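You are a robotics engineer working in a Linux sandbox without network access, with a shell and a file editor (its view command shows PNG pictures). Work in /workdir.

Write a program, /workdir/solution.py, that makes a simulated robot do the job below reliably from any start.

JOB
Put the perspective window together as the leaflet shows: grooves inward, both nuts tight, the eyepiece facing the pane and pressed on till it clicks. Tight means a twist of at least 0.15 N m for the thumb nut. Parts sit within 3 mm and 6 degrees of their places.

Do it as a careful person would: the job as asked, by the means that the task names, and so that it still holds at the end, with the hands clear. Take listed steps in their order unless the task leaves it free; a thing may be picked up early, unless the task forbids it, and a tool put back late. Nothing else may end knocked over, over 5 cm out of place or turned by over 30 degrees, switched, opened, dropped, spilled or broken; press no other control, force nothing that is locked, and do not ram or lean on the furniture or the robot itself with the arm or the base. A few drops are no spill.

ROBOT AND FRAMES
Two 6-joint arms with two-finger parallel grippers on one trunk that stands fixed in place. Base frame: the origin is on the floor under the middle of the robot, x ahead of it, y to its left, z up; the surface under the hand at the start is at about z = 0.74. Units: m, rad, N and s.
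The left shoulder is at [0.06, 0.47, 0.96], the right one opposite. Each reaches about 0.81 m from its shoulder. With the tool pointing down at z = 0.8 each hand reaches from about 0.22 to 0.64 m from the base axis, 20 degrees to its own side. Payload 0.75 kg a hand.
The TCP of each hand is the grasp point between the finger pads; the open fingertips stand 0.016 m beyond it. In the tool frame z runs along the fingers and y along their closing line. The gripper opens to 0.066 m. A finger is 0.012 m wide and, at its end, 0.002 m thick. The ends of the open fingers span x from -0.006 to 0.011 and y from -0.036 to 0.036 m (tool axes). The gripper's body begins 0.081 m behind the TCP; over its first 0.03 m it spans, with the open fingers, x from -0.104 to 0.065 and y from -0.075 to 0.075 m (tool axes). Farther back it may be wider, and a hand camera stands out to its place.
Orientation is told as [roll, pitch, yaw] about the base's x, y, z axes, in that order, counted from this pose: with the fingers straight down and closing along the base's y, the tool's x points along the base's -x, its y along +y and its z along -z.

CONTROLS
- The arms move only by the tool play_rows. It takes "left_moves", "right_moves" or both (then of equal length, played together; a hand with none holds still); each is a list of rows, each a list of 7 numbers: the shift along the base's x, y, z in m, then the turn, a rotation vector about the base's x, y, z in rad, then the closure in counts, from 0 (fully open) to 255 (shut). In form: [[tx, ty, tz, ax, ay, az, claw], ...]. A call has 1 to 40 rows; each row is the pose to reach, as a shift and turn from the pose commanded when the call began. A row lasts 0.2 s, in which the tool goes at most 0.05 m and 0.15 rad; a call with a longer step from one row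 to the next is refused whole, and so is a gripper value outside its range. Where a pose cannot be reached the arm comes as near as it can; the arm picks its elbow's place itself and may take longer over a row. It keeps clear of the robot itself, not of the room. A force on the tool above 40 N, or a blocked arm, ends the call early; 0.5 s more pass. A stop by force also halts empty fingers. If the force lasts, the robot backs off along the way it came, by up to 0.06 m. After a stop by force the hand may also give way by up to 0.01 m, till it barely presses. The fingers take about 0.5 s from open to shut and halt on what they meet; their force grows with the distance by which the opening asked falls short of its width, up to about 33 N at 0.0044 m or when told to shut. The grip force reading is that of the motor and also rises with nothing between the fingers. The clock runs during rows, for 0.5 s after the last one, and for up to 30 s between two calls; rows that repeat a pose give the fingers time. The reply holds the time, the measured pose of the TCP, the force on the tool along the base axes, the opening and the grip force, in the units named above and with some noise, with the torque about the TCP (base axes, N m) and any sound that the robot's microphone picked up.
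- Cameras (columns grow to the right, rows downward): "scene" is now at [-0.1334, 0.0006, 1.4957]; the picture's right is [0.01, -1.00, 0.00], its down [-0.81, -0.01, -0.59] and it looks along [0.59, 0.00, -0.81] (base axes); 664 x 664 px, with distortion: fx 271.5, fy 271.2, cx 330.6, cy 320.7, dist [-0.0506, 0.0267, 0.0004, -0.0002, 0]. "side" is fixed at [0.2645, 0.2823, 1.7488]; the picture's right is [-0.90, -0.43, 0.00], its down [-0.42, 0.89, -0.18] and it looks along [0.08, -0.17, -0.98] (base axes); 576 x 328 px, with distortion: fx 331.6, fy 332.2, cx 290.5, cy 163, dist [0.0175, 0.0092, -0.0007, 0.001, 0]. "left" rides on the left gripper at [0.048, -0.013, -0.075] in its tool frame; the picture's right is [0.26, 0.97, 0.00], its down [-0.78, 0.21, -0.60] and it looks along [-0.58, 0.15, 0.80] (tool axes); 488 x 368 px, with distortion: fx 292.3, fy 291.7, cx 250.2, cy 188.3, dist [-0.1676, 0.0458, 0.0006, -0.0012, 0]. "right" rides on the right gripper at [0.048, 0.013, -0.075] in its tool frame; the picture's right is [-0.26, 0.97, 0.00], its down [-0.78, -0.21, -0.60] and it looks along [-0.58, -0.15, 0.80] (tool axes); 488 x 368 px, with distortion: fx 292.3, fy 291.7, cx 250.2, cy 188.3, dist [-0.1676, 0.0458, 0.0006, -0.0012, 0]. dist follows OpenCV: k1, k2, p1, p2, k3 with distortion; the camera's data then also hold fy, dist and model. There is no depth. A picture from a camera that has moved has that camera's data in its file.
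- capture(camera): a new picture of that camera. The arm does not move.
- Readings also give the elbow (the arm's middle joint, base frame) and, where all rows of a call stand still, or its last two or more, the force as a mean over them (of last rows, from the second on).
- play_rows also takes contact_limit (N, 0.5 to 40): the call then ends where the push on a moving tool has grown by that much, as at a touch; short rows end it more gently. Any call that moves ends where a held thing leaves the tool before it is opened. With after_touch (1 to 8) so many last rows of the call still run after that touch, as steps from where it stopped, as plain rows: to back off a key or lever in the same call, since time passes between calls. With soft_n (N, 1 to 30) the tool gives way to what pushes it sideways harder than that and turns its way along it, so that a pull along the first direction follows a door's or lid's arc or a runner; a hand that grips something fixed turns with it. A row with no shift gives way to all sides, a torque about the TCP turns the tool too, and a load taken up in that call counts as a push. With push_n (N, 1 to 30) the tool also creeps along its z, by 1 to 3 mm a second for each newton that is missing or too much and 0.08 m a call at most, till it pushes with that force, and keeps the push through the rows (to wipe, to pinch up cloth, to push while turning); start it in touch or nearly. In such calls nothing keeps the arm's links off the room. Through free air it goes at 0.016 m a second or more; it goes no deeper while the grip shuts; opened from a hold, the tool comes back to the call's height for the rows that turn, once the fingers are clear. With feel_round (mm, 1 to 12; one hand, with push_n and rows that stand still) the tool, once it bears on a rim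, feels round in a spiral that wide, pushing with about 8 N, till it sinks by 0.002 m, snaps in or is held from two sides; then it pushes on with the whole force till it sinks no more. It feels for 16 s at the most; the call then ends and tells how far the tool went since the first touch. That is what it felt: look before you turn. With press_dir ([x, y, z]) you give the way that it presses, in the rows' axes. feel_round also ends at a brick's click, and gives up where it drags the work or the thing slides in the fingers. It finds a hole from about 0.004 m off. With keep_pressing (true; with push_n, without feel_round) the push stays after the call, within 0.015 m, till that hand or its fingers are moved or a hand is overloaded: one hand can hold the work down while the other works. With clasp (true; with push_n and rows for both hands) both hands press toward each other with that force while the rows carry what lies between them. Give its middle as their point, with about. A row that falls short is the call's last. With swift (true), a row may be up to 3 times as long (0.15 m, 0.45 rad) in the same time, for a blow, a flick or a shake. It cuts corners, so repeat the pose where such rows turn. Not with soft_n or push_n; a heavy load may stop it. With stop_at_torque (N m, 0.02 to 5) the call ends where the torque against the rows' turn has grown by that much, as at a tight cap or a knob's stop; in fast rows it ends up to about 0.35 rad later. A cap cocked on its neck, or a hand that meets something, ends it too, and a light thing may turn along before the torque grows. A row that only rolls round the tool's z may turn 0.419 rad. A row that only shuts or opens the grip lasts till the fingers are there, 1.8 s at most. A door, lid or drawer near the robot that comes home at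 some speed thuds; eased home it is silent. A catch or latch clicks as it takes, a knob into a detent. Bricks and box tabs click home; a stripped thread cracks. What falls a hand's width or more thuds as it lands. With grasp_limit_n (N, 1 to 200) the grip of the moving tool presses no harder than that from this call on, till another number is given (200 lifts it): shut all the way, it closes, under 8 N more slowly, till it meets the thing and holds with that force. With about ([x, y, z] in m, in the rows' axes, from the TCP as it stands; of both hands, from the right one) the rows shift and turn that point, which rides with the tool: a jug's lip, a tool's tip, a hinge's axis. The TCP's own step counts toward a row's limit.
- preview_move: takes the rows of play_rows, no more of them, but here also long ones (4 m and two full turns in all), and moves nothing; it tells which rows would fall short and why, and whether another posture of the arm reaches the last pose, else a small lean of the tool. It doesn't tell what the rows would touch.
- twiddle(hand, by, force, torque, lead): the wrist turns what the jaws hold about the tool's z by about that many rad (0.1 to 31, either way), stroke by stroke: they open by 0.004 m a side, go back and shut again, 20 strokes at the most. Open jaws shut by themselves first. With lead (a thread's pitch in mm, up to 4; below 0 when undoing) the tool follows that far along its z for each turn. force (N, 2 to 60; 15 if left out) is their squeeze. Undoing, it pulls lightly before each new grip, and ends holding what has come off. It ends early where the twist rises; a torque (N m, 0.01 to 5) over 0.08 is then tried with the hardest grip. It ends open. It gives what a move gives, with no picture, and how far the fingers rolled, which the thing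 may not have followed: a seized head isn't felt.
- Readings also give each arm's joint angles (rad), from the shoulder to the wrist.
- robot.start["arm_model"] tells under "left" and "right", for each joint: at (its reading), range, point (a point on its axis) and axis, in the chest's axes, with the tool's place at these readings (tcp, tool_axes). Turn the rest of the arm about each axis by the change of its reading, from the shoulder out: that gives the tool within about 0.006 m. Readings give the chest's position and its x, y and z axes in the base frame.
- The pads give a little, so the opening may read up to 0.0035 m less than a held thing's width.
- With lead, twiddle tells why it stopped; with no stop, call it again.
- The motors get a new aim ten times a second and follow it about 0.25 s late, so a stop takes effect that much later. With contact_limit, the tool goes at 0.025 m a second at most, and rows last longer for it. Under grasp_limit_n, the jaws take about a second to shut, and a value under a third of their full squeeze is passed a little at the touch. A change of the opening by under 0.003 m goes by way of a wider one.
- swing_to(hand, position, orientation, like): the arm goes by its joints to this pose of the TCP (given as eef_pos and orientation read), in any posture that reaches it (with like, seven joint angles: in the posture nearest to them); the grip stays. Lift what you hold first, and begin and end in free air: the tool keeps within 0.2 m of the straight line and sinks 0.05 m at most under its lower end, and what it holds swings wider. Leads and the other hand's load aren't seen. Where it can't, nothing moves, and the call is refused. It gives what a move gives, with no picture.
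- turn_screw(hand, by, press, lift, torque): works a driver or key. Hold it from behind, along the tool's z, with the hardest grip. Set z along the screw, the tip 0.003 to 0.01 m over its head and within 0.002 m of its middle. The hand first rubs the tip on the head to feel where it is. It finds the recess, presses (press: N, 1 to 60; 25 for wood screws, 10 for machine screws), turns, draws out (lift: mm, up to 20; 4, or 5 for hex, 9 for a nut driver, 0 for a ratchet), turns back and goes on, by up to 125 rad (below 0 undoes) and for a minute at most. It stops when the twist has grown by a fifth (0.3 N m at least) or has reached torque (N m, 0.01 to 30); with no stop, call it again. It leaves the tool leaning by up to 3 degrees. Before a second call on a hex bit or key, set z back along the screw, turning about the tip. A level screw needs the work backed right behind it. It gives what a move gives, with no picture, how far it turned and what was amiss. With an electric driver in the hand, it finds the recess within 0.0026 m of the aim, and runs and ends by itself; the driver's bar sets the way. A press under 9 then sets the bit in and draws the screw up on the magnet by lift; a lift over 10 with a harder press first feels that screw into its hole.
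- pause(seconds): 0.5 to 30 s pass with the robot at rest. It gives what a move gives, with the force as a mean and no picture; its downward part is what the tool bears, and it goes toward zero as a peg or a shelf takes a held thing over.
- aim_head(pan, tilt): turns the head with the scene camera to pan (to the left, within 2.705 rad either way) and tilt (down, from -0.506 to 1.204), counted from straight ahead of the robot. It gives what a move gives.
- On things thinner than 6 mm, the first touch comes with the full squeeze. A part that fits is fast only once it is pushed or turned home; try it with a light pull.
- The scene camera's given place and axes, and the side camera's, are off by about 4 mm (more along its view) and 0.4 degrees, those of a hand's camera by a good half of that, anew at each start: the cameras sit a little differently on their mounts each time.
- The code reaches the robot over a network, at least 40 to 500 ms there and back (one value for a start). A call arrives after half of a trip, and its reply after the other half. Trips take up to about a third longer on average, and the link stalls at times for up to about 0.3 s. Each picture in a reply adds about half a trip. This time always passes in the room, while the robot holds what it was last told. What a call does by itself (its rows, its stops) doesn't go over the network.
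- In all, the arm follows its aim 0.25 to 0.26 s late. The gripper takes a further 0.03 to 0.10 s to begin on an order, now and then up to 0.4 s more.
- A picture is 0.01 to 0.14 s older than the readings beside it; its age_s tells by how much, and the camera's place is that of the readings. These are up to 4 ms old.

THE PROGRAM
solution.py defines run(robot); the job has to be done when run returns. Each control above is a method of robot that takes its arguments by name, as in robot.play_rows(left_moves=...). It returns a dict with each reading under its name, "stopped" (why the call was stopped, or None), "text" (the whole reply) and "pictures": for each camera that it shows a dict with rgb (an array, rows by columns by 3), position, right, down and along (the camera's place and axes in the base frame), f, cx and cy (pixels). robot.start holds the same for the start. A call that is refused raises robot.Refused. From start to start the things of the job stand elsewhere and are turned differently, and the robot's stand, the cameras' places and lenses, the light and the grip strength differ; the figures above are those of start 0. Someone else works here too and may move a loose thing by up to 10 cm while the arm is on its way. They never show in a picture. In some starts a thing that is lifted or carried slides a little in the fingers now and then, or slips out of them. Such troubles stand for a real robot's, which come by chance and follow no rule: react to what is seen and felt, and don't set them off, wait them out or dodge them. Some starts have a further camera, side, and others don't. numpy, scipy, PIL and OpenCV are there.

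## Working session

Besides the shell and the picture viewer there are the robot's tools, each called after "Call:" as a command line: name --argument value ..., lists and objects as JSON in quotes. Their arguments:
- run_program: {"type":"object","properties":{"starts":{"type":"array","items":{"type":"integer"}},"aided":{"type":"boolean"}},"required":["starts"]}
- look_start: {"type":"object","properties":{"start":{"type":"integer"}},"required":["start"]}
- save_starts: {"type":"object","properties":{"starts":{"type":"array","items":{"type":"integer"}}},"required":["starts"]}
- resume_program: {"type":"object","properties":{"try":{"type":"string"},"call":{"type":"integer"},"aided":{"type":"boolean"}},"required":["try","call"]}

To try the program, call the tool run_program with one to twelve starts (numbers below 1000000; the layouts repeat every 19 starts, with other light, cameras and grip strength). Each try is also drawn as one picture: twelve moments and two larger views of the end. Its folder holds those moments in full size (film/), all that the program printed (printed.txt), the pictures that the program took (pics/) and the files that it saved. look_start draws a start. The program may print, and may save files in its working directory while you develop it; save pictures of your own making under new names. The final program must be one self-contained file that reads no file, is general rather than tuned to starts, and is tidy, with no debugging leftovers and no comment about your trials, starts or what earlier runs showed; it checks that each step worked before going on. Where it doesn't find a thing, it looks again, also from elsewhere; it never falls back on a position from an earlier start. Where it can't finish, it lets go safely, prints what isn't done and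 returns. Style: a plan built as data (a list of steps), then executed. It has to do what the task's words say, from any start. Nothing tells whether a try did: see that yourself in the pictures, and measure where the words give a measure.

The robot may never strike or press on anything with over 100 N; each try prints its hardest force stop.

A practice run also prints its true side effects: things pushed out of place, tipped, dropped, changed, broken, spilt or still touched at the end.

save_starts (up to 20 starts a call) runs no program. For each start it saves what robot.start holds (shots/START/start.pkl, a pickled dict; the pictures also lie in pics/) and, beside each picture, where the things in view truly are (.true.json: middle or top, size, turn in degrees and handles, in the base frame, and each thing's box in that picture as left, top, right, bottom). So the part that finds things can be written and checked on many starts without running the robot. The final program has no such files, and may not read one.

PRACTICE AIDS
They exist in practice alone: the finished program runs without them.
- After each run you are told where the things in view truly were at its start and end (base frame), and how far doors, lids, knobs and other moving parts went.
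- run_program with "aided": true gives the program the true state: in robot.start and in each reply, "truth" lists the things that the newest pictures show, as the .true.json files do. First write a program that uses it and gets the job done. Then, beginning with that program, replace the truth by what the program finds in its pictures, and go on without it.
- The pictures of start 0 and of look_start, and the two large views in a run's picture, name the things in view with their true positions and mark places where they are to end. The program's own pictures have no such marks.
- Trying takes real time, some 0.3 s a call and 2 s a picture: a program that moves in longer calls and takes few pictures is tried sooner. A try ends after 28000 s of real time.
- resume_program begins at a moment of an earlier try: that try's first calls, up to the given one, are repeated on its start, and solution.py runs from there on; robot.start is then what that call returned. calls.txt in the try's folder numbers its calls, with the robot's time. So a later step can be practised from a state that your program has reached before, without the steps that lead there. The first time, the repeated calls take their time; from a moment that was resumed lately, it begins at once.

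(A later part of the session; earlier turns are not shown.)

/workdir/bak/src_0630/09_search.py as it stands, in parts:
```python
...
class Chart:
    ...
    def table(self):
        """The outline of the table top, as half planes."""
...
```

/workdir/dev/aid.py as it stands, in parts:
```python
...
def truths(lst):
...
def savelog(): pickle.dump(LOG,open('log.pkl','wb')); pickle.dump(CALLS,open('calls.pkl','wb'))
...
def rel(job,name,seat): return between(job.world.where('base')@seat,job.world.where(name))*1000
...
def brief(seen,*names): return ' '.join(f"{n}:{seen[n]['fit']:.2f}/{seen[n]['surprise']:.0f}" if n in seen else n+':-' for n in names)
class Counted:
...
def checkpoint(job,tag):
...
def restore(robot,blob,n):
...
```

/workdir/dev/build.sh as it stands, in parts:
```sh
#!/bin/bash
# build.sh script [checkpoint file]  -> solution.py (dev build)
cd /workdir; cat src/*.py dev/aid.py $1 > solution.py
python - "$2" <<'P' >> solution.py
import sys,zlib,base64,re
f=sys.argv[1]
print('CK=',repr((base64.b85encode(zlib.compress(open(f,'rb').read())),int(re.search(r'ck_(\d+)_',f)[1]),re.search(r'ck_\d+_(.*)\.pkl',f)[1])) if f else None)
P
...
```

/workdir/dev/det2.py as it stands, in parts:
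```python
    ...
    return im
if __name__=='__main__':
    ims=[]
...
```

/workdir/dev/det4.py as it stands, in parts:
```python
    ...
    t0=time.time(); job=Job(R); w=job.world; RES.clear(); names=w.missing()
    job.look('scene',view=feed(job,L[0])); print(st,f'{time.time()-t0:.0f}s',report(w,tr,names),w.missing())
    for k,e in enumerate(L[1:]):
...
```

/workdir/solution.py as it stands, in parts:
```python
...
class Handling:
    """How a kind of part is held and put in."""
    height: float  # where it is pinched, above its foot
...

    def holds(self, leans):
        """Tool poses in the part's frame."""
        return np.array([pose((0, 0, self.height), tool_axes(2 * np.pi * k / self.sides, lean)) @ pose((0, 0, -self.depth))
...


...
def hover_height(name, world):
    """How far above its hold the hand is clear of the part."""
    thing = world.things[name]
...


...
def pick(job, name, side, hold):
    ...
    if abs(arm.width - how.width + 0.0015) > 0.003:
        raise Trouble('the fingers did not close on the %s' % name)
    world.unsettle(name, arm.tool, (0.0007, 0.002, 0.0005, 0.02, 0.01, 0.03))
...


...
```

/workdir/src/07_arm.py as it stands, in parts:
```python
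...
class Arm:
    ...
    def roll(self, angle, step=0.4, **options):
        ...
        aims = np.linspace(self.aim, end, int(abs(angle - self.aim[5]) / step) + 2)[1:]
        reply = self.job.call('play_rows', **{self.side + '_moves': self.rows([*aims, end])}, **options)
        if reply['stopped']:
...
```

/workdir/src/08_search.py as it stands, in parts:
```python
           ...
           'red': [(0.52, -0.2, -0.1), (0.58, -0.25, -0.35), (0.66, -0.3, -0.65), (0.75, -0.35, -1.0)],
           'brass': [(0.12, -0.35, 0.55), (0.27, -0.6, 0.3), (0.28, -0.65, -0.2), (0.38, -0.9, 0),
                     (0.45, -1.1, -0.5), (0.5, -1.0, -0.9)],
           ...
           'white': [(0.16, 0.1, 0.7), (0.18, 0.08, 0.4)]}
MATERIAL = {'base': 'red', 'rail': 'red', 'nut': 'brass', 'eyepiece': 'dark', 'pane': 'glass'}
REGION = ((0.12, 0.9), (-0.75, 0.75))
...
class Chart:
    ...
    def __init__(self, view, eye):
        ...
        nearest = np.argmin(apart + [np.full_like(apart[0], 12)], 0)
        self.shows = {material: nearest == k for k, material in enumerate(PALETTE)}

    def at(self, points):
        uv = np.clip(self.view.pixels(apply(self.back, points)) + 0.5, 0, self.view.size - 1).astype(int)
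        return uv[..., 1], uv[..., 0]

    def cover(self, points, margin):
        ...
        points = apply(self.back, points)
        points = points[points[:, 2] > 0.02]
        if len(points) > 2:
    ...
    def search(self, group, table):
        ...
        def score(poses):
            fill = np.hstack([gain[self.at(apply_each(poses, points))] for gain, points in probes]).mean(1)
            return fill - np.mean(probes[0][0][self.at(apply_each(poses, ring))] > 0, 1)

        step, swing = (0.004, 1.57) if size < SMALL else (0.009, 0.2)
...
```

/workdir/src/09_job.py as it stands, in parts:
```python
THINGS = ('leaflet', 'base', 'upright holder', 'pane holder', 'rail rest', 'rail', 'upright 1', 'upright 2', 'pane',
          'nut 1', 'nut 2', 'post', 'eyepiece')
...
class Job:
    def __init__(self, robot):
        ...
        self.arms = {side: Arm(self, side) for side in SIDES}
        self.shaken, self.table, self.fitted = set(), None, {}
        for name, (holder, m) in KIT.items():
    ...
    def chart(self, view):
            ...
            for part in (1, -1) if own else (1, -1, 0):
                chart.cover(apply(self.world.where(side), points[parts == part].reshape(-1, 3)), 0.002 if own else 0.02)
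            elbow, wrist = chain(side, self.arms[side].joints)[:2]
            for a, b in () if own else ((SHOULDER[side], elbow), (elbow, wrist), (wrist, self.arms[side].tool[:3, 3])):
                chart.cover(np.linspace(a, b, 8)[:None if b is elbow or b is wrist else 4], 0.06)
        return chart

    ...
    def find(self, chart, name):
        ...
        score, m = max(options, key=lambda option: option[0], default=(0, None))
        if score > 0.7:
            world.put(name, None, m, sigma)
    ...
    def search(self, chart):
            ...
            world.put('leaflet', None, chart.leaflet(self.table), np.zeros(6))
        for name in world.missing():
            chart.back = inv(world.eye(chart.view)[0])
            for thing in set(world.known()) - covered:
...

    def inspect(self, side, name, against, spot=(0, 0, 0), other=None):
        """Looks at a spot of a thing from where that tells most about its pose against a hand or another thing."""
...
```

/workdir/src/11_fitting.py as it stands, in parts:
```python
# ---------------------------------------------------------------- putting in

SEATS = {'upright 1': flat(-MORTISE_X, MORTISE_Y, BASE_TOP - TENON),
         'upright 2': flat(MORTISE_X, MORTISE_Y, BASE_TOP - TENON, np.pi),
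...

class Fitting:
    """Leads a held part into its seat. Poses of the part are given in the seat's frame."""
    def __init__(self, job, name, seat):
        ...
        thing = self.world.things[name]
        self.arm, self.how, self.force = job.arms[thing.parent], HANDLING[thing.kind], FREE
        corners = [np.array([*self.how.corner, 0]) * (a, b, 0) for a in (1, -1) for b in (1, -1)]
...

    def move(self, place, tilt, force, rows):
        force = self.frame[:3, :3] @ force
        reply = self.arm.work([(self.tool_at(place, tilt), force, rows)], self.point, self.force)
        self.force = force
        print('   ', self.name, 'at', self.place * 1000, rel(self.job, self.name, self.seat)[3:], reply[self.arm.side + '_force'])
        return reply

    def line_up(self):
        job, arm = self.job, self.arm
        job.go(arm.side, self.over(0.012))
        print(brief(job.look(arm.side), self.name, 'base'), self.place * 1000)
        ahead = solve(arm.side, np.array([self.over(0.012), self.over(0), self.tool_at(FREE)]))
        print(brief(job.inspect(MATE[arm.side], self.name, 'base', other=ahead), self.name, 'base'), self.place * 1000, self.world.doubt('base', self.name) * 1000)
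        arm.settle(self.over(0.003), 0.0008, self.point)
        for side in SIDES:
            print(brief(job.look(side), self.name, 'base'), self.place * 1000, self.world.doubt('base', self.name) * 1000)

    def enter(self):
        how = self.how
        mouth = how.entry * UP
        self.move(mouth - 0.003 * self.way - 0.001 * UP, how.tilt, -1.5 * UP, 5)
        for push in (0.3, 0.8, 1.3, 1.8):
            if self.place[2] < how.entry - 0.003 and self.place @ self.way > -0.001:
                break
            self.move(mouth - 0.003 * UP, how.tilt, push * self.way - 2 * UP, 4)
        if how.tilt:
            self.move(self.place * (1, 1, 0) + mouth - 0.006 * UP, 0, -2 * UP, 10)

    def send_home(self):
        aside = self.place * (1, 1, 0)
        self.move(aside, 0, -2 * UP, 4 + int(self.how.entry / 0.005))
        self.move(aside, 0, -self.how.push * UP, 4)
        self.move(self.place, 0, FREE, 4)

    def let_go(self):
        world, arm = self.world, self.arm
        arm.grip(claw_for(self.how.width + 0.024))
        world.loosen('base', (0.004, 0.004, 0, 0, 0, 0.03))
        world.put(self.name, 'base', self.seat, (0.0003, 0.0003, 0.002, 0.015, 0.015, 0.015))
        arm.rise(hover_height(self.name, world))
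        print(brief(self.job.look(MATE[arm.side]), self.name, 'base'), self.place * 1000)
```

View /tmp/m.png

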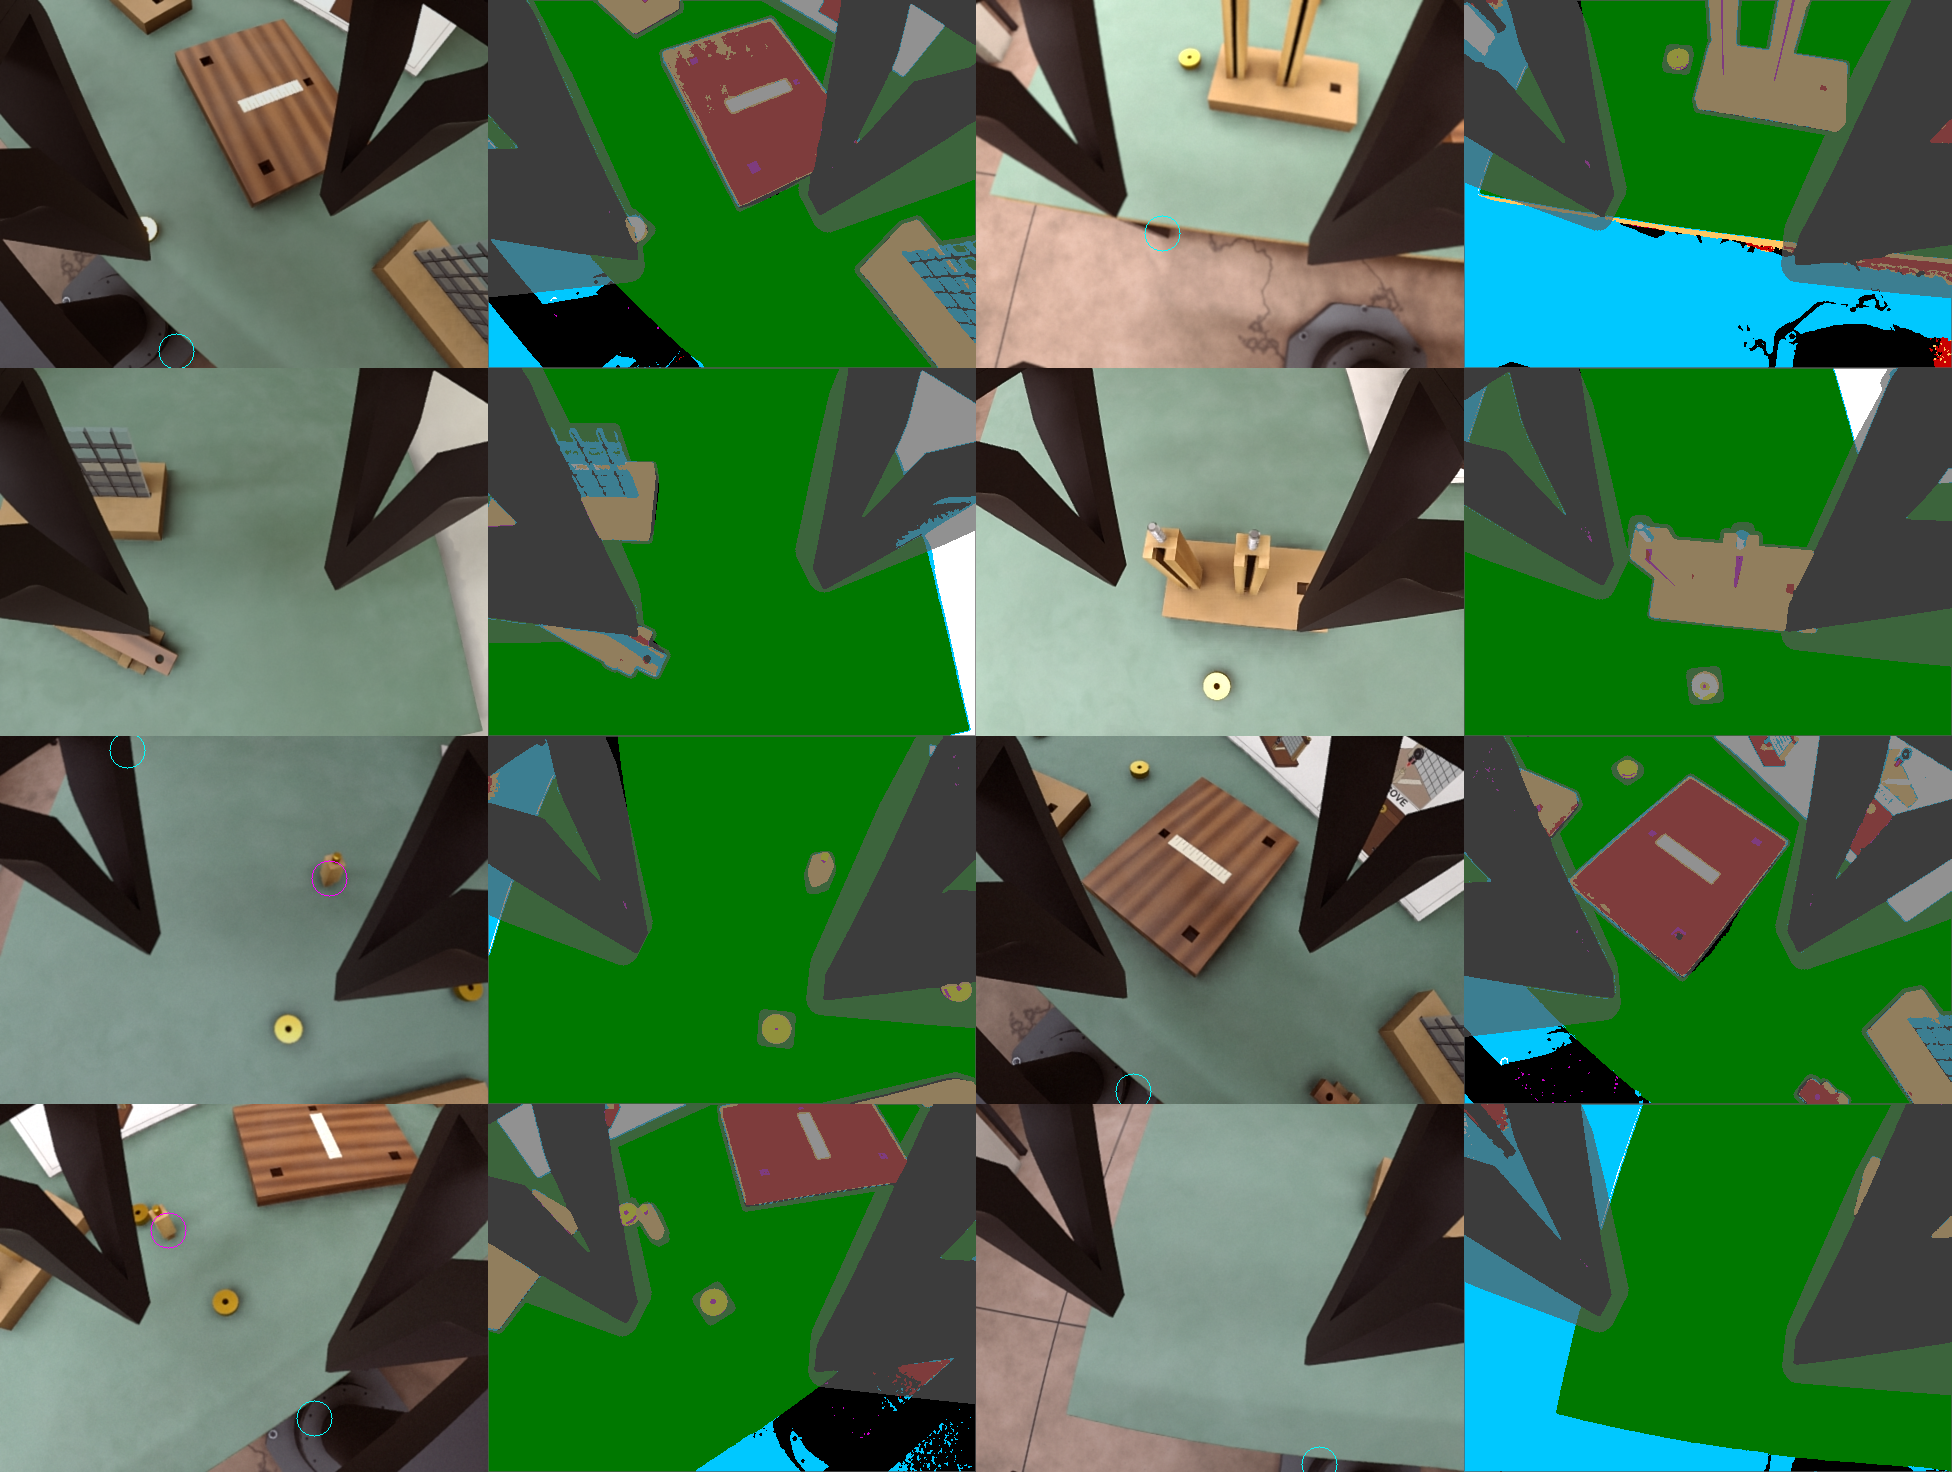

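```bash
cd /workdir && python - <<'E'
p='src/08_search.py'; s=open(p).read()
s=s.replace("'brass': [(0.12, -0.35, 0.55), ","'brass': [(0.13, -0.15, 0.45), (0.12, -0.35, 0.55), ").replace("points[points[:, 2] > 0.02]","points[points[:, 2] > 0.005]")
s=s.replace('''for k, material in enumerate(PALETTE)}
''','''for k, material in enumerate(PALETTE)}
        top = cv2.findNonZero(cv2.morphologyEx(self.shows['table'].astype(np.uint8), cv2.MORPH_OPEN, np.ones((7, 7))))
        if top is not None:
            self.open *= cv2.fillConvexPoly(np.zeros_like(self.open), cv2.convexHull(top), 1)
''')
s=s.replace('''            return fill - np.mean(probes[0][0][self.at(apply_each(poses, ring))] > 0, 1)
''','''            around = self.at(apply_each(poses, ring))
            return fill - np.mean(probes[0][0][around] > 0, 1) - np.clip(0.5 - self.shows['table'][around].mean(1), 0, 1)
''')
open(p,'w').write(s)
p='src/09_job.py'; s=open(p).read()
s=s.replace("0.002 if own else 0.02","0.003 if own else 0.02").replace("        if score > 0.7:","        if score > (0.7 if view.camera == 'scene' else 0.95 if norm(thing.core[:, :2]).max() < SMALL else 1.4):")
s=s.replace('''            elbow, wrist = chain(side, self.arms[side].joints)[:2]
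            for a, b in () if own else ((SHOULDER[side], elbow), (elbow, wrist), (wrist, self.arms[side].tool[:3, 3])):
                chart.cover(np.linspace(a, b, 8)[:None if b is elbow or b is wrist else 4], 0.06)
''','''            elbow, wrist, tool, _ = chain(side, self.arms[side].joints)
            for a, b in () if own else ((SHOULDER[side], elbow), (elbow, wrist), (wrist, apply(tool, -0.12 * UP))):
                chart.cover(np.linspace(a, b, 8), 0.06)
''')
s=s.replace("self.shaken, self.table, self.fitted = set(), None, {}","self.shaken, self.table, self.fitted, self.dismissed = set(), None, {}, []")
s=s.replace('''        for name in world.missing():
            chart.back''','''        for points in self.dismissed:
            chart.cover(points, 0.003)
        for name in world.missing():
            chart.back''')
a=s.index('    def inspect(')
s=s[:a]+'''    def inspect(self, side, name, against, spot=(0, 0, 0), other=None, closely=False):
        """Looks at a spot of a thing from where that tells most about its pose against a hand or another thing."""
        world, arm = self.world, self.arms[side]
        postures = np.vstack([arm.joints, self.viewpoints(side, apply(world.where(name), spot))])
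        postures = postures[world.clearance(side, postures, other=other) > 0.025]
        postures = postures[::1 + len(postures) // 60]
        costs = [np.sqrt(world.foresee(self.views[side], q, name, against) @ [1, 1, 0.3, 0.002, 0.002, 0.002])
                 * (1 + 0.06 * norm(q - arm.joints)) for q in postures]
        for q in postures[np.argsort(costs)[:8]]:
            there = abs(q - arm.joints).max() < 1e-6
            if there or arm.route(q) is not None:
                if not there:
                    arm.travel(forward(side, q), tail=(0, 0))
                return self.look(side, name if closely else None)
        return {}


'''
open(p,'w').write(s)
E
cat > src/10_hands.py <<'E'
# ---------------------------------------------------------------- taking hold

LEANS = np.arange(-0.9, 0.91, 0.15)


@dataclass
class Handling:
    """How a kind of part is held and put in."""
    height: float  # where it is pinched, above its foot
    depth: float  # and how far beyond the TCP
    width: float
    sides: int  # from how many sides it can be pinched
    turns: int  # in how many turns it fits its seat
    lift: float  # how deep it stands in its holder
    entry: float  # how far above its seat it first touches
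    corner: tuple = (0.0, 0.0)  # the corner of its foot that goes in first
    tilt: float = 0.0  # by how much that corner is tipped down
    push: float = 3.0  # the force that sends it home

    @property
    def gape(self):
        return self.width + 0.024

    @property
    def holds(self):
        """Tool poses in the part's frame."""
        return np.array([pose((0, 0, self.height), tool_axes(2 * np.pi * k / self.sides, lean)) @ pose((0, 0, -self.depth))
                         for k in range(self.sides) for lean in LEANS])


HANDLING = {'upright': Handling(0.108, 0.002, 0.020, 4, 1, 0.014, TENON, (0.0065, 0.0065), 0.16, 10),
            'pane': Handling(0.108, 0.004, 0.004, 2, 2, 0.020, 0.120, (0.0725, 0), 0.05),
            'rail': Handling(0.005, 0.006, 0.020, 2, 2, 0.0, 0.021),
            'nut': Handling(0.0115, 0.009, 0.025, 10, 10, 0.0, 0.011),
            'post': Handling(0.036, 0.005, 0.016, 4, 4, 0.0, TENON, (0.005, 0.005), 0.2, 10),
            'eyepiece': Handling(0.029, 0.008, 0.006, 2, 2, 0.0, 0.010, push=8)}
SEATS = {'first upright': ('upright', flat(-MORTISE_X, MORTISE_Y, BASE_TOP - TENON)),
         'second upright': ('upright', flat(MORTISE_X, MORTISE_Y, BASE_TOP - TENON, np.pi)),
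         'pane': ('pane', flat(0, MORTISE_Y, BASE_TOP)),
         'rail': ('rail', flat(0, MORTISE_Y, BASE_TOP - TENON + UPRIGHT_TOP)),
         'first nut': ('nut', flat(STUD_X - MORTISE_X, MORTISE_Y, BASE_TOP - TENON + UPRIGHT_TOP + RAIL_THICK)),
         'second nut': ('nut', flat(MORTISE_X - STUD_X, MORTISE_Y, BASE_TOP - TENON + UPRIGHT_TOP + RAIL_THICK)),
         'post': ('post', flat(0, SIGHT_Y, BASE_TOP - TENON)),
         'eyepiece': ('eyepiece', flat(0, SIGHT_Y, BASE_TOP - TENON + POST_TOP))}
PORTABLE = ('nut', 'post', 'eyepiece')


def claw_for(width):
    return int(np.clip(255 * (1 - width / OPEN), 0, 255))


def hover_height(kind):
    """How far above its hold the hand is clear of the part."""
    return np.max(SHAPES[kind].boxes, (0, 1))[2] - HANDLING[kind].height + 0.035


def hand_gaps(tools, width, obstacles):
    """For each tool pose, the least gap between the hand and the table or an obstacle."""
    balls = hand_balls(width)
    centres = apply_each(tools, balls[:, :3])
    gaps = centres[..., 2] - TABLE
    for shape, m in obstacles:
        near = norm(tools[..., :3, 3] - m[:3, 3]) < np.abs(shape.boxes).max() * 1.8 + 0.2
        gaps[near] = np.minimum(gaps[near], shape.distance(apply(inv(m), centres[near])))
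    return (gaps - balls[:, 3]).min(-1)


def reach_costs(side, tools, heights):
    return np.max([strain(solve(side, raised(tools, h))) for h in heights], 0)


def standing_costs(kind, side, places, obstacles):
    """The cost of each hold (last axis) for taking up or setting down a part at each place."""
    how = HANDLING[kind]
    tools = places[..., None, :, :] @ how.holds
    costs = 0.5 * reach_costs(side, tools, (0, hover_height(kind))) + 0.7 * (1 + tools[..., 2, 2])
    some = np.isfinite(costs)
    gaps = np.min([hand_gaps(raised(tools[some], h), how.gape, obstacles) for h in (0, 0.025)], 0)
    costs[some] += np.where(gaps > -0.001, 0, np.inf)
    return costs


def seating_costs(seat, side, bases):
    """The cost of each turn and hold (last two axes) for putting a part in, with the base at each pose."""
    (kind, place), home = SEATS[seat], flat(0, 0, TABLE)
    how, built = HANDLING[kind], list(SEATS.values())[:list(SEATS).index(seat)]
    tools = (place @ turned(how.turns))[:, None] @ how.holds
    lean = 1 + tools[..., 2, 2]
    usable = hand_gaps(home @ tools, how.gape, [(SHAPES[k], home @ m) for k, m in [('base', np.eye(4)), *built]]) > -0.001
    if kind == 'nut':
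        straight = reach_costs(side, bases @ pose(place[:3, 3] + 0.02 * UP, FINGERS_DOWN), (0, how.entry + 0.012))
        return np.where(lean < 1e-6, straight[..., None, None], np.inf)
    costs = np.full(bases.shape[:-2] + usable.shape, np.inf)
    costs[..., usable] = reach_costs(side, bases[..., None, :, :] @ tools[usable], (0, how.entry + 0.015)) + lean[usable]
    return costs


def loose_parts(job, kind):
    return [t.name for t in job.world.known() if t.kind == kind and t.name not in job.fitted.values()]


def pick(job, name, side, hold):
    world, arm, thing = job.world, job.arms[side], job.world.things[name]
    how, before, rest = HANDLING[thing.kind], world.where(name), thing.parent
    job.go(side, raised(before @ hold, hover_height(thing.kind)), claw_for(how.gape))
    seen = job.look(side, name if rest is None else None)
    if name not in seen and rest not in seen:
        raise Trouble('the %s is not recognised from above' % name)
    if norm(between(before, world.where(name))[3:]) > 0.3:
        raise Trouble('the %s is turned otherwise than it seemed' % name)
    arm.glide(raised(world.where(name) @ hold, 0.002))
    arm.settle(world.where(name) @ hold, 0.0012)
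    arm.grip(255, grasp_limit_n=200)
    if not holding(arm, thing.kind):
        raise Trouble('the fingers did not close on the %s' % name)
    world.unsettle(name, arm.tool, (0.0007, 0.002, 0.0005, 0.02, 0.01, 0.03))
    world.hand_over(name, side)
    # Flat pads put a part midway between them and square to them.
    world.fuse(lambda: world.relative(world.frame(name), world.frame(side)), hold,
               np.diag(1 / np.square([1, 0.0005, 1, 0.01, 10, 10 if thing.kind == 'nut' else 0.01])))
    if rest:
        world.loosen(world.root(rest), (0.002, 0.002, 0, 0, 0, 0.02))
    arm.rise(0.025 + (how.entry if rest == 'base' else how.lift))
    job.look(side)
    keep_hold(job, name)


def holding(arm, kind):
    return abs(arm.width - HANDLING[kind].width + 0.001) < min(0.003, HANDLING[kind].width / 2)


def keep_hold(job, name):
    thing = job.world.things[name]
    if not holding(job.arms[thing.parent], thing.kind):
        job.world.lose(name)
        raise Trouble('the %s has slipped out of the fingers' % name)


def set_down(job, name, place):
    world, thing = job.world, job.world.things[name]
    arm, how = job.arms[thing.parent], HANDLING[thing.kind]

    def tool_at(height):
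        return raised(place, height) @ inv(world.where(name)) @ arm.tool

    job.go(arm.side, tool_at(0.025))
    keep_hold(job, name)
    job.look(arm.side)
    arm.work([(tool_at(0.004), FREE, 4), (tool_at(-0.001), -1.5 * UP, 5)])
    arm.grip(claw_for(how.gape))
    m = world.where(name)
    world.put(name, None, flat(*m[:2, 3], TABLE, yaw_of(m)), (0.002, 0.002, 0.0002, 0.002, 0.002, 0.05))
    arm.rise(hover_height(thing.kind))


E
cat > src/12_layout.py <<'E'
# ---------------------------------------------------------------- making room and bringing things within reach

BASE_HALF = np.array([0.105, 0.078])
PINCH_SIDES = np.array([(1, 0), (0, 1), (-1, 0), (0, -1)])
PINCH_LEANS = np.array([0.3, 0.45, 0.6, 0.75])


def slide(start, ends, shares):
    """Poses of the base (share, end) on its straight way over the table."""
    shares = np.reshape(shares, (-1, 1))
    x, y = (start[i, 3] + shares * (ends[..., i, 3] - start[i, 3]) for i in (0, 1))
    return flat(x, y, TABLE, yaw_of(start) + shares * wrap(yaw_of(ends) - yaw_of(start)))


def base_gaps(bases, points):
    """Distance of each point from the base's outline, for each pose of the base."""
    local = (points[:, :2] - bases[..., None, :2, 3]) @ bases[..., :2, :2]
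    return norm((abs(local) - BASE_HALF).clip(0))


def footprint(world, name):
    points = apply(world.where(name), world.things[name].shape.skin(0.02))
    return np.unique(points[:, :2].round(2), axis=0)


def strangers(job):
    """What stands on the table apart from the base."""
    return [t for t in job.world.known() if job.world.root(t.name) != 'base' and t.parent not in SIDES]


def work_costs(job, bases):
    """How hard the remaining steps are with the base at each pose."""
    world, total = job.world, np.zeros(len(bases))
    for seat in sorted(set(SEATS) - set(job.fitted), key=lambda seat: SEATS[seat][0] != 'nut'):
        kind, some, options = SEATS[seat][0], total < 6, []
        for side in SIDES:
            taking = np.min([standing_costs(kind, side, world.where(name), world.obstacles([name])) if world.things[name].parent not in SIDES
                             else np.zeros(len(HANDLING[kind].holds)) for name in loose_parts(job, kind)], 0)
            taking = np.minimum(taking, 0.5) if kind in PORTABLE else taking
            if np.isfinite(taking).any():
                options.append((seating_costs(seat, side, bases[some]) + taking).min((1, 2)))
        total[some] += np.min(options, 0) if options else np.inf
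    return total


def choose_stand(job):
    """Where the base should stand, or None if it stands well enough."""
    world, now = job.world, job.world.where('base')
    x, y, yaw = grid((0.3, 0.54, 0.02), (-0.2, 0.21, 0.025), (0, 6.2, np.pi / 12))
    bases = flat(x, y, TABLE, yaw)
    swing = abs(wrap(yaw - yaw_of(now)))
    costs = 0.7 + 3 * norm(bases[:, :2, 3] - now[:2, 3]) + 0.3 * swing + 0.4 * (swing > 1.3)
    overhang = -inset(job.table, apply_each(bases, np.c_[grid((-0.105, 0.11, 0.21), (-0.078, 0.08, 0.156), (0, 1))])).min(1)
    costs += np.where(overhang > 0.025, np.inf, 15 * (overhang + 0.015).clip(0))
    for thing in strangers(job):
        some, points = np.isfinite(costs), footprint(world, thing.name)
        gaps = base_gaps(slide(now, bases[some], np.linspace(0.15, 1, 6)), points).min((0, 2))
        if thing.kind in PORTABLE:
            costs[some] += 0.5 * (gaps < 0.035)
        else:
            least = min(0.02, base_gaps(now, points).min() - 0.003)
            costs[some] += np.where(gaps < least, np.inf, 20 * (0.04 - gaps).clip(0))
    some = np.isfinite(costs)
    bases = np.concatenate([[now], bases[some]])
    costs = np.r_[0, costs[some]] + work_costs(job, bases)
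    if not np.isfinite(costs.min()):
        raise Trouble('there is no place for the base from which the parts are within reach')
    print('stand', costs[0], costs.min(), bases[costs.argmin()][:2, 3] * 1000, np.degrees(yaw_of(bases[costs.argmin()])))
    return bases[costs.argmin()] if costs.argmin() else None


def pinch_tools(side, bases, edge, gap, lean):
    """Tool poses with the shut fingertips beside an edge of the base."""
    points = apply_each(bases, np.r_[edge * (BASE_HALF + gap), 0.011][None])[..., 0, :]
    tools = flat(*np.moveaxis(points, -1, 0), 0)
    tools[..., :3, :3] = tool_axes(bearing(points - SHOULDER[side]), lean)
    return tools @ pose(-0.016 * UP)


def choose_pinch(job, goal):
    """How two hands can slide the base toward a goal: the pose reached, and each hand's edge and lean."""
    world, now, options = job.world, job.world.where('base'), []
    others = world.obstacles(['base'] + [t.name for t in strangers(job) if t.kind in PORTABLE])
    for edge, share in itertools.product(PINCH_SIDES, np.linspace(1, 0.3, 8)):
        way, grips, cost = slide(now, goal, np.linspace(0, share, 5))[:, 0], {}, 3 * (1 - share)
        slant = 1 - (way[:, 1, :2] @ edge).min()
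        for side, own in zip(SIDES, (edge, -edge)):
            tools = np.array([pinch_tools(side, way, own, 0.012, lean) for lean in PINCH_LEANS])
            costs = reach_costs(side, tools, (0, 0.04)).max(1) + 0.3 * PINCH_LEANS
            costs[hand_gaps(raised(tools, 0.002), 0, others).min(1) < 0.002] = np.inf
            grips[side], cost = (own, PINCH_LEANS[costs.argmin()]), cost + costs.min()
        if slant < 0.5 and np.isfinite(cost):
            options.append((cost + slant, way[-1], grips))
    if not options:
        raise Trouble('the hands cannot get at the base to move it')
    return min(options, key=lambda option: option[0])[1:]


def slide_base(job, end, grips):
    """Pinches the base between the shut fingers of both hands and slides it over the table."""
    world = job.world

    def tools(side, bases, gap):
        return pinch_tools(side, bases, grips[side][0], gap, grips[side][1])

    def both(paths, **options):
        rows = {side + '_moves': [[*map(float, m[:3, 3] - path[0][:3, 3]), *map(float, rotvec(m @ inv(path[0]))), 255]
                                  for m in path[1:]] for side, path in paths.items()}
        return job.call('play_rows', **rows, **options)

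    def felt():
        left, right = (apply(job.arms[side].tool, 0.016 * UP) for side in SIDES)
        return flat(*(left + right)[:2] / 2, TABLE, bearing(left - right) - bearing(grips['left'][0]))

    for side in SIDES:
        job.arms[side].travel(raised(tools(side, world.where('base'), 0.02), 0.05), 255)
        job.look(side)
    now = world.where('base')
    for side, arm in job.arms.items():
        arm.glide(tools(side, now, 0.016))
        arm.settle(tools(side, now, 0.012), 0.003, tries=2)
    both({side: [tools(side, now, gap) for gap in (0.012, 0.008, 0.005, 0.005)] for side in SIDES})
    both({side: [np.eye(4)] * 7 for side in SIDES}, clasp=True, push_n=5)
    for _ in range(3):
        miss = between(felt(), end)
        print('   felt', felt()[:2, 3] * 1000, np.degrees(yaw_of(felt())), miss * 1000, [apply(a.tool, 0.016 * UP)[2] for a in job.arms.values()])
        far = norm(miss[:2]) + 0.1 * abs(miss[5])
        if far < 0.008:
            break
        way = slide(felt(), end, np.r_[np.linspace(0, 1, min(int(far / 0.01) + 3, 37)), 1, 1])[:, 0]
        if both({side: tools(side, way, 0.005) for side in SIDES}, clasp=True, push_n=5)['stopped']:
            break
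    now = felt()
    both({side: [tools(side, now, gap) for gap in (0, 0.01, 0.02, 0.03, 0.03)] for side in SIDES})
    world.put('base', None, now, (0.007, 0.007, 0.0002, 0.002, 0.002, 0.06))
    for arm in job.arms.values():
        arm.relax()
        arm.rise(0.05)
    for side in SIDES:
        job.park(MATE[side])
        job.inspect(side, 'base', side)


def move_part(job, name, bases, seats):
    """Sets a small part down where it is out of the way of the base and easy to take to one of the seats."""
    world, kind = job.world, job.world.things[name].kind
    spots = np.transpose(grid((0.2, 0.62, 0.025), (-0.5, 0.51, 0.025), (TABLE, 1)))
    others = np.vstack([footprint(world, t.name) for t in strangers(job) if t.name != name])
    room = np.minimum(cdist(spots[:, :2], others).min(1), base_gaps(bases, spots).min(0))
    free = (room > 0.05) & (inset(job.table, spots) > 0.035)
    spots, room = spots[free], room[free]
    places = flat(spots[:, :1], spots[:, 1:2], TABLE, np.arange(0, 6.2, np.pi / 4))
    base = 0.5 * norm(spots - world.where(name)[:3, 3]) + 8 * (0.09 - room).clip(0)
    taking = {side: standing_costs(kind, side, world.where(name), world.obstacles([name])) for side in SIDES}
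    later = {side: np.min([seating_costs(seat, side, bases[-1]).min(0) for seat in seats], 0) for side in SIDES}
    reach = {side: 0.5 * reach_costs(side, places[:, :, None] @ HANDLING[kind].holds, (0, hover_height(kind))) for side in SIDES}
    onward = np.min([(reach[side] + later[side]).min(-1) for side in SIDES], 0).clip(0, 4)
    costs = np.array([reach[side] + 2 * taking[side] + (base[:, None] + onward)[..., None] for side in SIDES])
    obstacles = world.obstacles([name])
    for k in np.argsort(costs, None)[:300]:
        s, spot, turn, hold = np.unravel_index(k, costs.shape)
        tool = places[spot, turn] @ HANDLING[kind].holds[hold]
        if np.isfinite(costs.flat[k]) and hand_gaps(tool[None], HANDLING[kind].gape, obstacles)[0] > -0.001:
            print('move', name, SIDES[s], places[spot, turn][:2, 3] * 1000, costs.flat[k], onward[spot, turn])
            pick(job, name, SIDES[s], HANDLING[kind].holds[hold])
            return set_down(job, name, places[spot, turn])
    raise Trouble('there is no way to move the %s' % name)


def examine(job, name):
    """A close look at a part from the nearer hand; what only seemed to be that part is dismissed."""
    world, thing = job.world, job.world.things[name]
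    for side in sorted(SIDES, key=lambda side: norm(world.where(name)[:3, 3] - SHOULDER[side])):
        job.park(MATE[side])
        if name in job.inspect(side, name, side, (0, 0, HANDLING[thing.kind].height), closely=True):
            return
    if thing.vague:
        job.dismissed.append(apply(world.where(name), thing.core))
    world.lose(name)
    raise Trouble('the %s is not recognised from close by' % name)


def stand_base(job):
    """Brings the base to where the hands can do the remaining steps."""
    world = job.world
    for _ in range(6):
        goal = choose_stand(job)
        if goal is None:
            return
        end, grips = choose_pinch(job, goal)
        way = slide(world.where('base'), goal, np.linspace(0, 1, 10))[:, 0]
        tips = np.concatenate([pinch_tools(side, slide(way[0], end, np.linspace(0, 1, 8))[:, 0], edge, gap, lean)
                               for side, (edge, lean) in grips.items() for gap in (0.005, 0.025)])
        for thing in [t for t in strangers(job) if t.kind in PORTABLE]:
            m = world.where(thing.name)
            if base_gaps(way[1:], m[None, :3, 3]).min() < 0.04 or hand_gaps(raised(tips, 0.03), 0, [(thing.shape, raised(m, 0.03))]).min() < 0.015:
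                examine(job, thing.name)
                move_part(job, thing.name, way, [seat for seat in SEATS if SEATS[seat][0] == thing.kind and seat not in job.fitted])
        for side in SIDES:
            job.park(side)
        slide_base(job, end, grips)
    raise Trouble('the base does not get to where it is needed')


E
python - <<'E'
p='/workdir/src/11_fitting.py'; s=open(p).read()
s='# ---------------------------------------------------------------- putting in\n\n'+s[s.index('class Fitting'):s.index('    def move(')]+'''    def move(self, place, tilt, force, rows):
        force = self.frame[:3, :3] @ force
        reply = self.arm.work([(self.tool_at(place, tilt), force, rows)], self.point, self.force)
        self.force, self.clicked = force, self.clicked or 'snap' in str(reply.get('heard'))
        print('     at', self.place * 1000, rel(self.job, self.name, self.seat)[3:], reply.get('heard', ''))
        if reply['stopped']:
            raise Trouble('the %s would not go in: %s' % (self.name, reply['stopped']))

    def line_up(self):
        job, arm = self.job, self.arm
        job.go(arm.side, self.over(0.012))
        keep_hold(job, self.name)
        print(brief(job.look(arm.side), self.name, 'base'), self.place * 1000)
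        ahead = solve(arm.side, np.array([self.over(0.012), self.over(0), self.tool_at(FREE)]))
        print(brief(job.inspect(MATE[arm.side], self.name, 'base', other=ahead), self.name, 'base'), self.place * 1000, self.world.doubt('base', self.name) * 1000)
        arm.settle(self.over(0.003), 0.0008, self.point)
        for side in SIDES:
            print(brief(job.look(side), self.name, 'base'), self.place * 1000, self.world.doubt('base', self.name) * 1000)
        keep_hold(job, self.name)
        if norm(apply(arm.tool, self.point) - apply(self.over(0.003), self.point)) > 0.0015:
            arm.settle(self.over(0.003), 0.0008, self.point)

    def enter(self):
        how = self.how
        mouth = how.entry * UP
        self.move(mouth - 0.003 * self.way - 0.001 * UP, how.tilt, -1.5 * UP, 5)
        for push in (0.3, 0.8, 1.3, 1.8):
            if self.place[2] < how.entry - 0.003 and self.place @ self.way > -0.001:
                break
            self.move(mouth - 0.003 * UP, how.tilt, push * self.way - 2 * UP, 4)
        if how.tilt:
            self.move(self.place * (1, 1, 0) + mouth - 0.006 * UP, 0, -2 * UP, 10)
        if self.place[2] > how.entry - 0.002:
            raise Trouble('the %s did not enter' % self.name)

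    def send_home(self):
        aside = self.place * (1, 1, 0)
        self.move(aside, 0, -2 * UP, 4 + int(self.how.entry / 0.005))
        self.move(aside, 0, -self.how.push * UP, 4)
        self.move(self.place, 0, FREE, 4)
        if self.place[2] > 0.003:
            raise Trouble('the %s did not go home' % self.name)

    def screw_on(self):
        """Runs the nut down with a grip that slips at the seat, then tightens it while pressing the frame down."""
        arm, claw = self.arm, claw_for(0.036)
        self.move(0.010 * UP, 0, -1.5 * UP, 5)
        self.move(0.008 * UP, 0, -2.5 * UP, 4)
        if norm(self.place[:2]) > 0.003:
            raise Trouble('the nut is beside its stud')
        arm.roll(STROKE)
        print('     first', self.place * 1000)
        self.world.hand_over(self.name, 'base')
        for _ in range(3):
            for stroke in range(12):
                self.regrip(claw)
                arm.grip(255, grasp_limit_n=5)
                if not holding(arm, 'nut'):
                    raise Trouble('the nut is not on its stud')
                if arm.roll(STROKE)['stopped']:
                    break
            print('     strokes', stroke, (arm.tool[:3, 3] - self.frame[:3, 3]) * 1000)
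            self.regrip(claw)
            arm.grip(255, grasp_limit_n=200)
            arm.work([(arm.tool, -15 * UP, 5)])
            reply = arm.roll(arm.aim[5] + 1.9, 0.05, stop_at_torque=TIGHT)
            if 'torque' in str(reply['stopped']):
                return
            arm.relax()
        raise Trouble('the nut does not get tight')

    def regrip(self, claw):
        arm = self.arm
        arm.grip(claw)
        arm.roll(-STROKE)
        target = pose(self.frame[:3, 3] + 0.0215 * UP, tool_axes(yaw_of(arm.tool @ pose(axes=FINGERS_DOWN))))
        if norm(target[:3, 3] - arm.tool[:3, 3]) > 0.0025:
            arm.settle(target, 0.0015, tries=2)

    def let_go(self):
        """Opens the hand, draws it back and makes sure that the part sits in its place."""
        job, world, arm = self.job, self.world, self.arm
        kind = world.things[self.name].kind
        arm.grip(claw_for(self.how.gape))
        world.loosen('base', (0.004, 0.004, 0, 0, 0, 0.03))
        world.put(self.name, 'base', self.seat, (0.0006, 0.0006, 0.003, 0.02, 0.02, 0.03))
        arm.rise(hover_height(kind))
        seen = job.look(MATE[arm.side])
        if self.name not in seen:
            job.park(arm.side)
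            seen = job.inspect(MATE[arm.side], self.name, 'base')
        off = between(self.frame, world.where(self.name))
        print('   sits', brief(seen, self.name, 'base'), off * 1000)
        if self.name not in seen or norm(off[:3]) > 0.0025 or norm(off[3:5 if kind == 'nut' else 6]) > 0.08:
            raise Trouble('the %s does not sit in its place' % self.name)
        world.constrain('base', self.name, self.seat, (0.0004, 0.0004, 0.0004, 0.02, 0.02, 0.02))


'''
s=s.replace("self.arm, self.how, self.force = job.arms[thing.parent], HANDLING[thing.kind], FREE","self.arm, self.how = job.arms[thing.parent], HANDLING[thing.kind]\n        self.force, self.clicked = FREE, False")
s=s.replace("class Fitting","STROKE, TIGHT = 2.75, 0.25\n\n\nclass Fitting")
open(p,'w').write(s)
E
cat > src/13_plan.py <<'E'
# ---------------------------------------------------------------- the steps

def find_parts(job):
    job.survey()
    for side in SIDES:
        job.park(MATE[side])
        for _ in range(2):
            job.inspect(side, 'base', side, closely=True)


def best_carry(job, name, seat):
    """The easiest way to take a part to a seat: cost, hand and hold."""
    world, kind = job.world, SEATS[seat][0]
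    costs = np.array([standing_costs(kind, side, world.where(name), world.obstacles([name]))
                      + seating_costs(seat, side, world.where('base')).min(0) for side in SIDES])
    side, hold = np.unravel_index(costs.argmin(), costs.shape)
    return costs.min(), SIDES[side], HANDLING[kind].holds[hold]


def fetch(job, seat):
    """Gets a part for the seat into a hand, by way of the table if it has to."""
    world, kind = job.world, SEATS[seat][0]
    for name in loose_parts(job, kind):
        if world.things[name].parent in SIDES:
            return name
    if not work_costs(job, world.where('base')[None])[0] < 4:
        stand_base(job)
    name = min(loose_parts(job, kind), key=lambda name: (min(best_carry(job, name, seat)[0], 9), norm(world.where(name)[:2, 3])))
    for _ in range(3):
        examine(job, name)
        cost, side, hold = best_carry(job, name, seat)
        print('carry', name, side, round(cost, 2), hold[:3, 2])
        if cost < (1.8 if kind in PORTABLE else np.inf):
            pick(job, name, side, hold)
            return name
        if kind not in PORTABLE:
            break
        move_part(job, name, world.where('base')[None], [seat])
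    raise Trouble('the %s cannot be taken to its place' % name)


def fit(job, seat):
    world, (kind, place) = job.world, SEATS[seat]
    name = fetch(job, seat)
    arm = job.arms[world.things[name].parent]
    seats = place @ turned(40 if kind == 'nut' else HANDLING[kind].turns)
    tools = world.where('base') @ seats @ inv(world.where(name)) @ arm.tool
    if kind == 'nut':
        costs = abs(solve(arm.side, tools)[:, 5] + 2.4)
    else:
        built = world.obstacles()
        costs = reach_costs(arm.side, tools, (0, HANDLING[kind].entry + 0.015)).clip(0, 9) + 9 * (hand_gaps(tools, HANDLING[kind].gape, built) < -0.003)
    fitting = Fitting(job, name, seats[costs.argmin()])
    fitting.line_up()
    if kind == 'nut':
        fitting.screw_on()
    else:
        fitting.enter()
        fitting.send_home()
    if kind == 'eyepiece' and not fitting.clicked:
        raise Trouble('the eyepiece has not clicked')
    fitting.let_go()
    job.fitted[seat] = name


def clear_hands(job):
    for side in SIDES:
        job.park(side)


def recover(job):
    """Draws the hands back from whatever went wrong and finds what has gone missing."""
    world = job.world
    for side, arm in job.arms.items():
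        for thing in world.carried(side):
            if not holding(arm, thing.kind):
                world.lose(thing.name)
        arm.relax()
        load = world.carried(side)
        if not load and arm.tool[2, 3] < TABLE + 0.2:
            arm.grip(claw_for(arm.width + 0.012))
        height = TABLE + 0.2 - min([arm.tool[2, 3]] + [world.where(t.name)[2, 3] for t in load])
        if height > 0:
            arm.play([arm.aim_for(arm.lifted(arm.joints, h)) for h in np.arange(0.01, height + 0.01, 0.01)])
    world.loosen('base', (0.003, 0.003, 0, 0, 0, 0.02))
    job.survey()


@dataclass
class Step:
    title: str
    action: callable
    arguments: tuple = ()
    attempts: int = 5


PLAN = [Step('find the parts', find_parts),
        Step('set the base within reach', stand_base),
        *(Step('put the %s in its place' % seat, fit, (seat,)) for seat in SEATS),
        Step('take the hands away', clear_hands)]


def carry_out(job, step):
    for attempt in range(step.attempts):
        try:
            if attempt:
                recover(job)
            step.action(job, *step.arguments)
            return True
        except (Trouble, job.robot.Refused) as trouble:
            print('%s: %s' % (step.title, trouble))
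    return False


def run(robot):
    job = Job(robot)
    for number, step in enumerate(PLAN):
        if not carry_out(job, step):
            print('not done:', ', '.join(step.title for step in PLAN[number:]))
            return
    print('The perspective window is put together.')
E
cat > dev/full.py <<'E'
import time as _t
def truthline(job):
    try: t=truths(job.robot.capture(camera='scene')['truth'])
    except Exception as e: return 'no truth'
    if 'base' not in t: return 'no base'
    out=f"base {t['base'][:2,3]*1000} {np.degrees(yaw_of(t['base'])):.0f} est {between(t['base'],job.world.where('base'))[[0,1,5]]*1000}"
    for seat in list(job.fitted)[-1:]:
        k,m=SEATS[seat]; c=[between(t['base']@m,v) for n,v in t.items() if n.rstrip(' 12')==k]
        if c: d=min(c,key=lambda d:norm(d[:3])); out+=f" {seat} {d[:3]*1000} {np.degrees(d[5]):.0f}"
    return out
def run(robot):
  t0=_t.time()
  try:
    job=restore(robot,*CK[:2]) if CK else Job(Counted(robot))
    for k,step in enumerate(PLAN):
        if CK and k<int(CK[2]): continue
        checkpoint(job,str(k)); ok=carry_out(job,step); print('**',step.title,ok,truthline(job),f'real {_t.time()-t0:.0f} cpu {_t.process_time():.0f}')
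        if not ok or k==STOP: break
  finally: savelog()
STOP=99
E
cat > dev/plan1.py <<'E'
from dev.det0 import *
Arm.relax=lambda s:None
def mk(st):
    s,v,tr=load(st)
    class R: start=s
    job=Job(R); w=job.world; ch=Chart(v,v.given); job.table=ch.patch('table').equations; w.put('leaflet',None,flat(.65,0,TABLE,-np.pi/2),np.zeros(6))
    for n,h in (('upright 2','upright holder'),('pane','pane holder'),('rail','rail rest')):
        if h not in tr: tr[h]=flat(*tr[n][:2,3],TABLE,yaw_of(tr[n]))
    for n in w.missing(): w.put(n,None,tr.get(n,flat(.6,.5,TABLE)),np.zeros(6)+.001)
    return job
if __name__=='__main__':
  for st in map(int,sys.argv[1:]):
    job=mk(st); w=job.world; t0=time.time(); print(st,'from',w.where('base')[:2,3]*1000,round(np.degrees(yaw_of(w.where('base')))),end=' ')
    for k in range(4):
        try:
            g=choose_stand(job)
            if g is None: break
            end,grips=choose_pinch(job,g); way=slide(w.where('base'),g,np.linspace(0,1,10))[:,0]
            print('      pinch to',end[:2,3]*1000,round(np.degrees(yaw_of(end))),[l for e,l in grips.values()],'in way',[t.name for t in strangers(job) if t.kind in PORTABLE and base_gaps(way[1:],w.where(t.name)[None,:3,3]).min()<.04],f'{time.time()-t0:.0f}s',end=' ')
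            w.put('base',None,end,np.zeros(6)+.001)
        except Trouble as e: print('TROUBLE',e); break
E
dev/build.sh dev/full.py; (python dev/plan1.py 0 1 2 3 4 5 6 7 8 9 > /tmp/a.txt 2>&1 & python dev/plan1.py 10 11 12 13 14 15 16 17 18 > /tmp/b.txt 2>&1; wait; cat /tmp/a.txt /tmp/b.txt | sed -E 's/([0-9]\.[0-9]{2})[0-9]+/\1/g')
```

```text
0 from [512.  25.] 81 Traceback (most recent call last):
  File "/workdir/dev/plan1.py", line 16, in <module>
    g=choose_stand(job)
  File "/workdir/solution.py", line 1611, in choose_stand
    overhang = -inset(job.table, apply_each(bases, np.c_[grid((-0.10, 0.11, 0.21), (-0.07, 0.08, 0.15), (0, 1))])).min(1)
                                 ~~~~~~~~~~^^^^^^^^^^^^^^^^^^^^^^^^^^^^^^^^^^^^^^^^^^^^^^^^^^^^^^^^^^^^^^^^^^^^^^^^^
  File "/workdir/solution.py", line 76, in apply_each
    return points @ poses[..., :3, :3].swapaxes(-1, -2) + poses[..., None, :3, 3]
           ~~~~~~~^~~~~~~~~~~~~~~~~~~~~~~~~~~~~~~~~~~~~
ValueError: matmul: Input operand 1 has a mismatch in its core dimension 0, with gufunc signature (n?,k),(k,m?)->(n?,m?) (size 3 is different from 4)
10 from [499. -76.] -89 Traceback (most recent call last):
  File "/workdir/dev/plan1.py", line 16, in <module>
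    g=choose_stand(job)
  File "/workdir/solution.py", line 1611, in choose_stand
    overhang = -inset(job.table, apply_each(bases, np.c_[grid((-0.10, 0.11, 0.21), (-0.07, 0.08, 0.15), (0, 1))])).min(1)
                                 ~~~~~~~~~~^^^^^^^^^^^^^^^^^^^^^^^^^^^^^^^^^^^^^^^^^^^^^^^^^^^^^^^^^^^^^^^^^^^^^^^^^
  File "/workdir/solution.py", line 76, in apply_each
    return points @ poses[..., :3, :3].swapaxes(-1, -2) + poses[..., None, :3, 3]
           ~~~~~~~^~~~~~~~~~~~~~~~~~~~~~~~~~~~~~~~~~~~~
ValueError: matmul: Input operand 1 has a mismatch in its core dimension 0, with gufunc signature (n?,k),(k,m?)->(n?,m?) (size 3 is different from 4)
```

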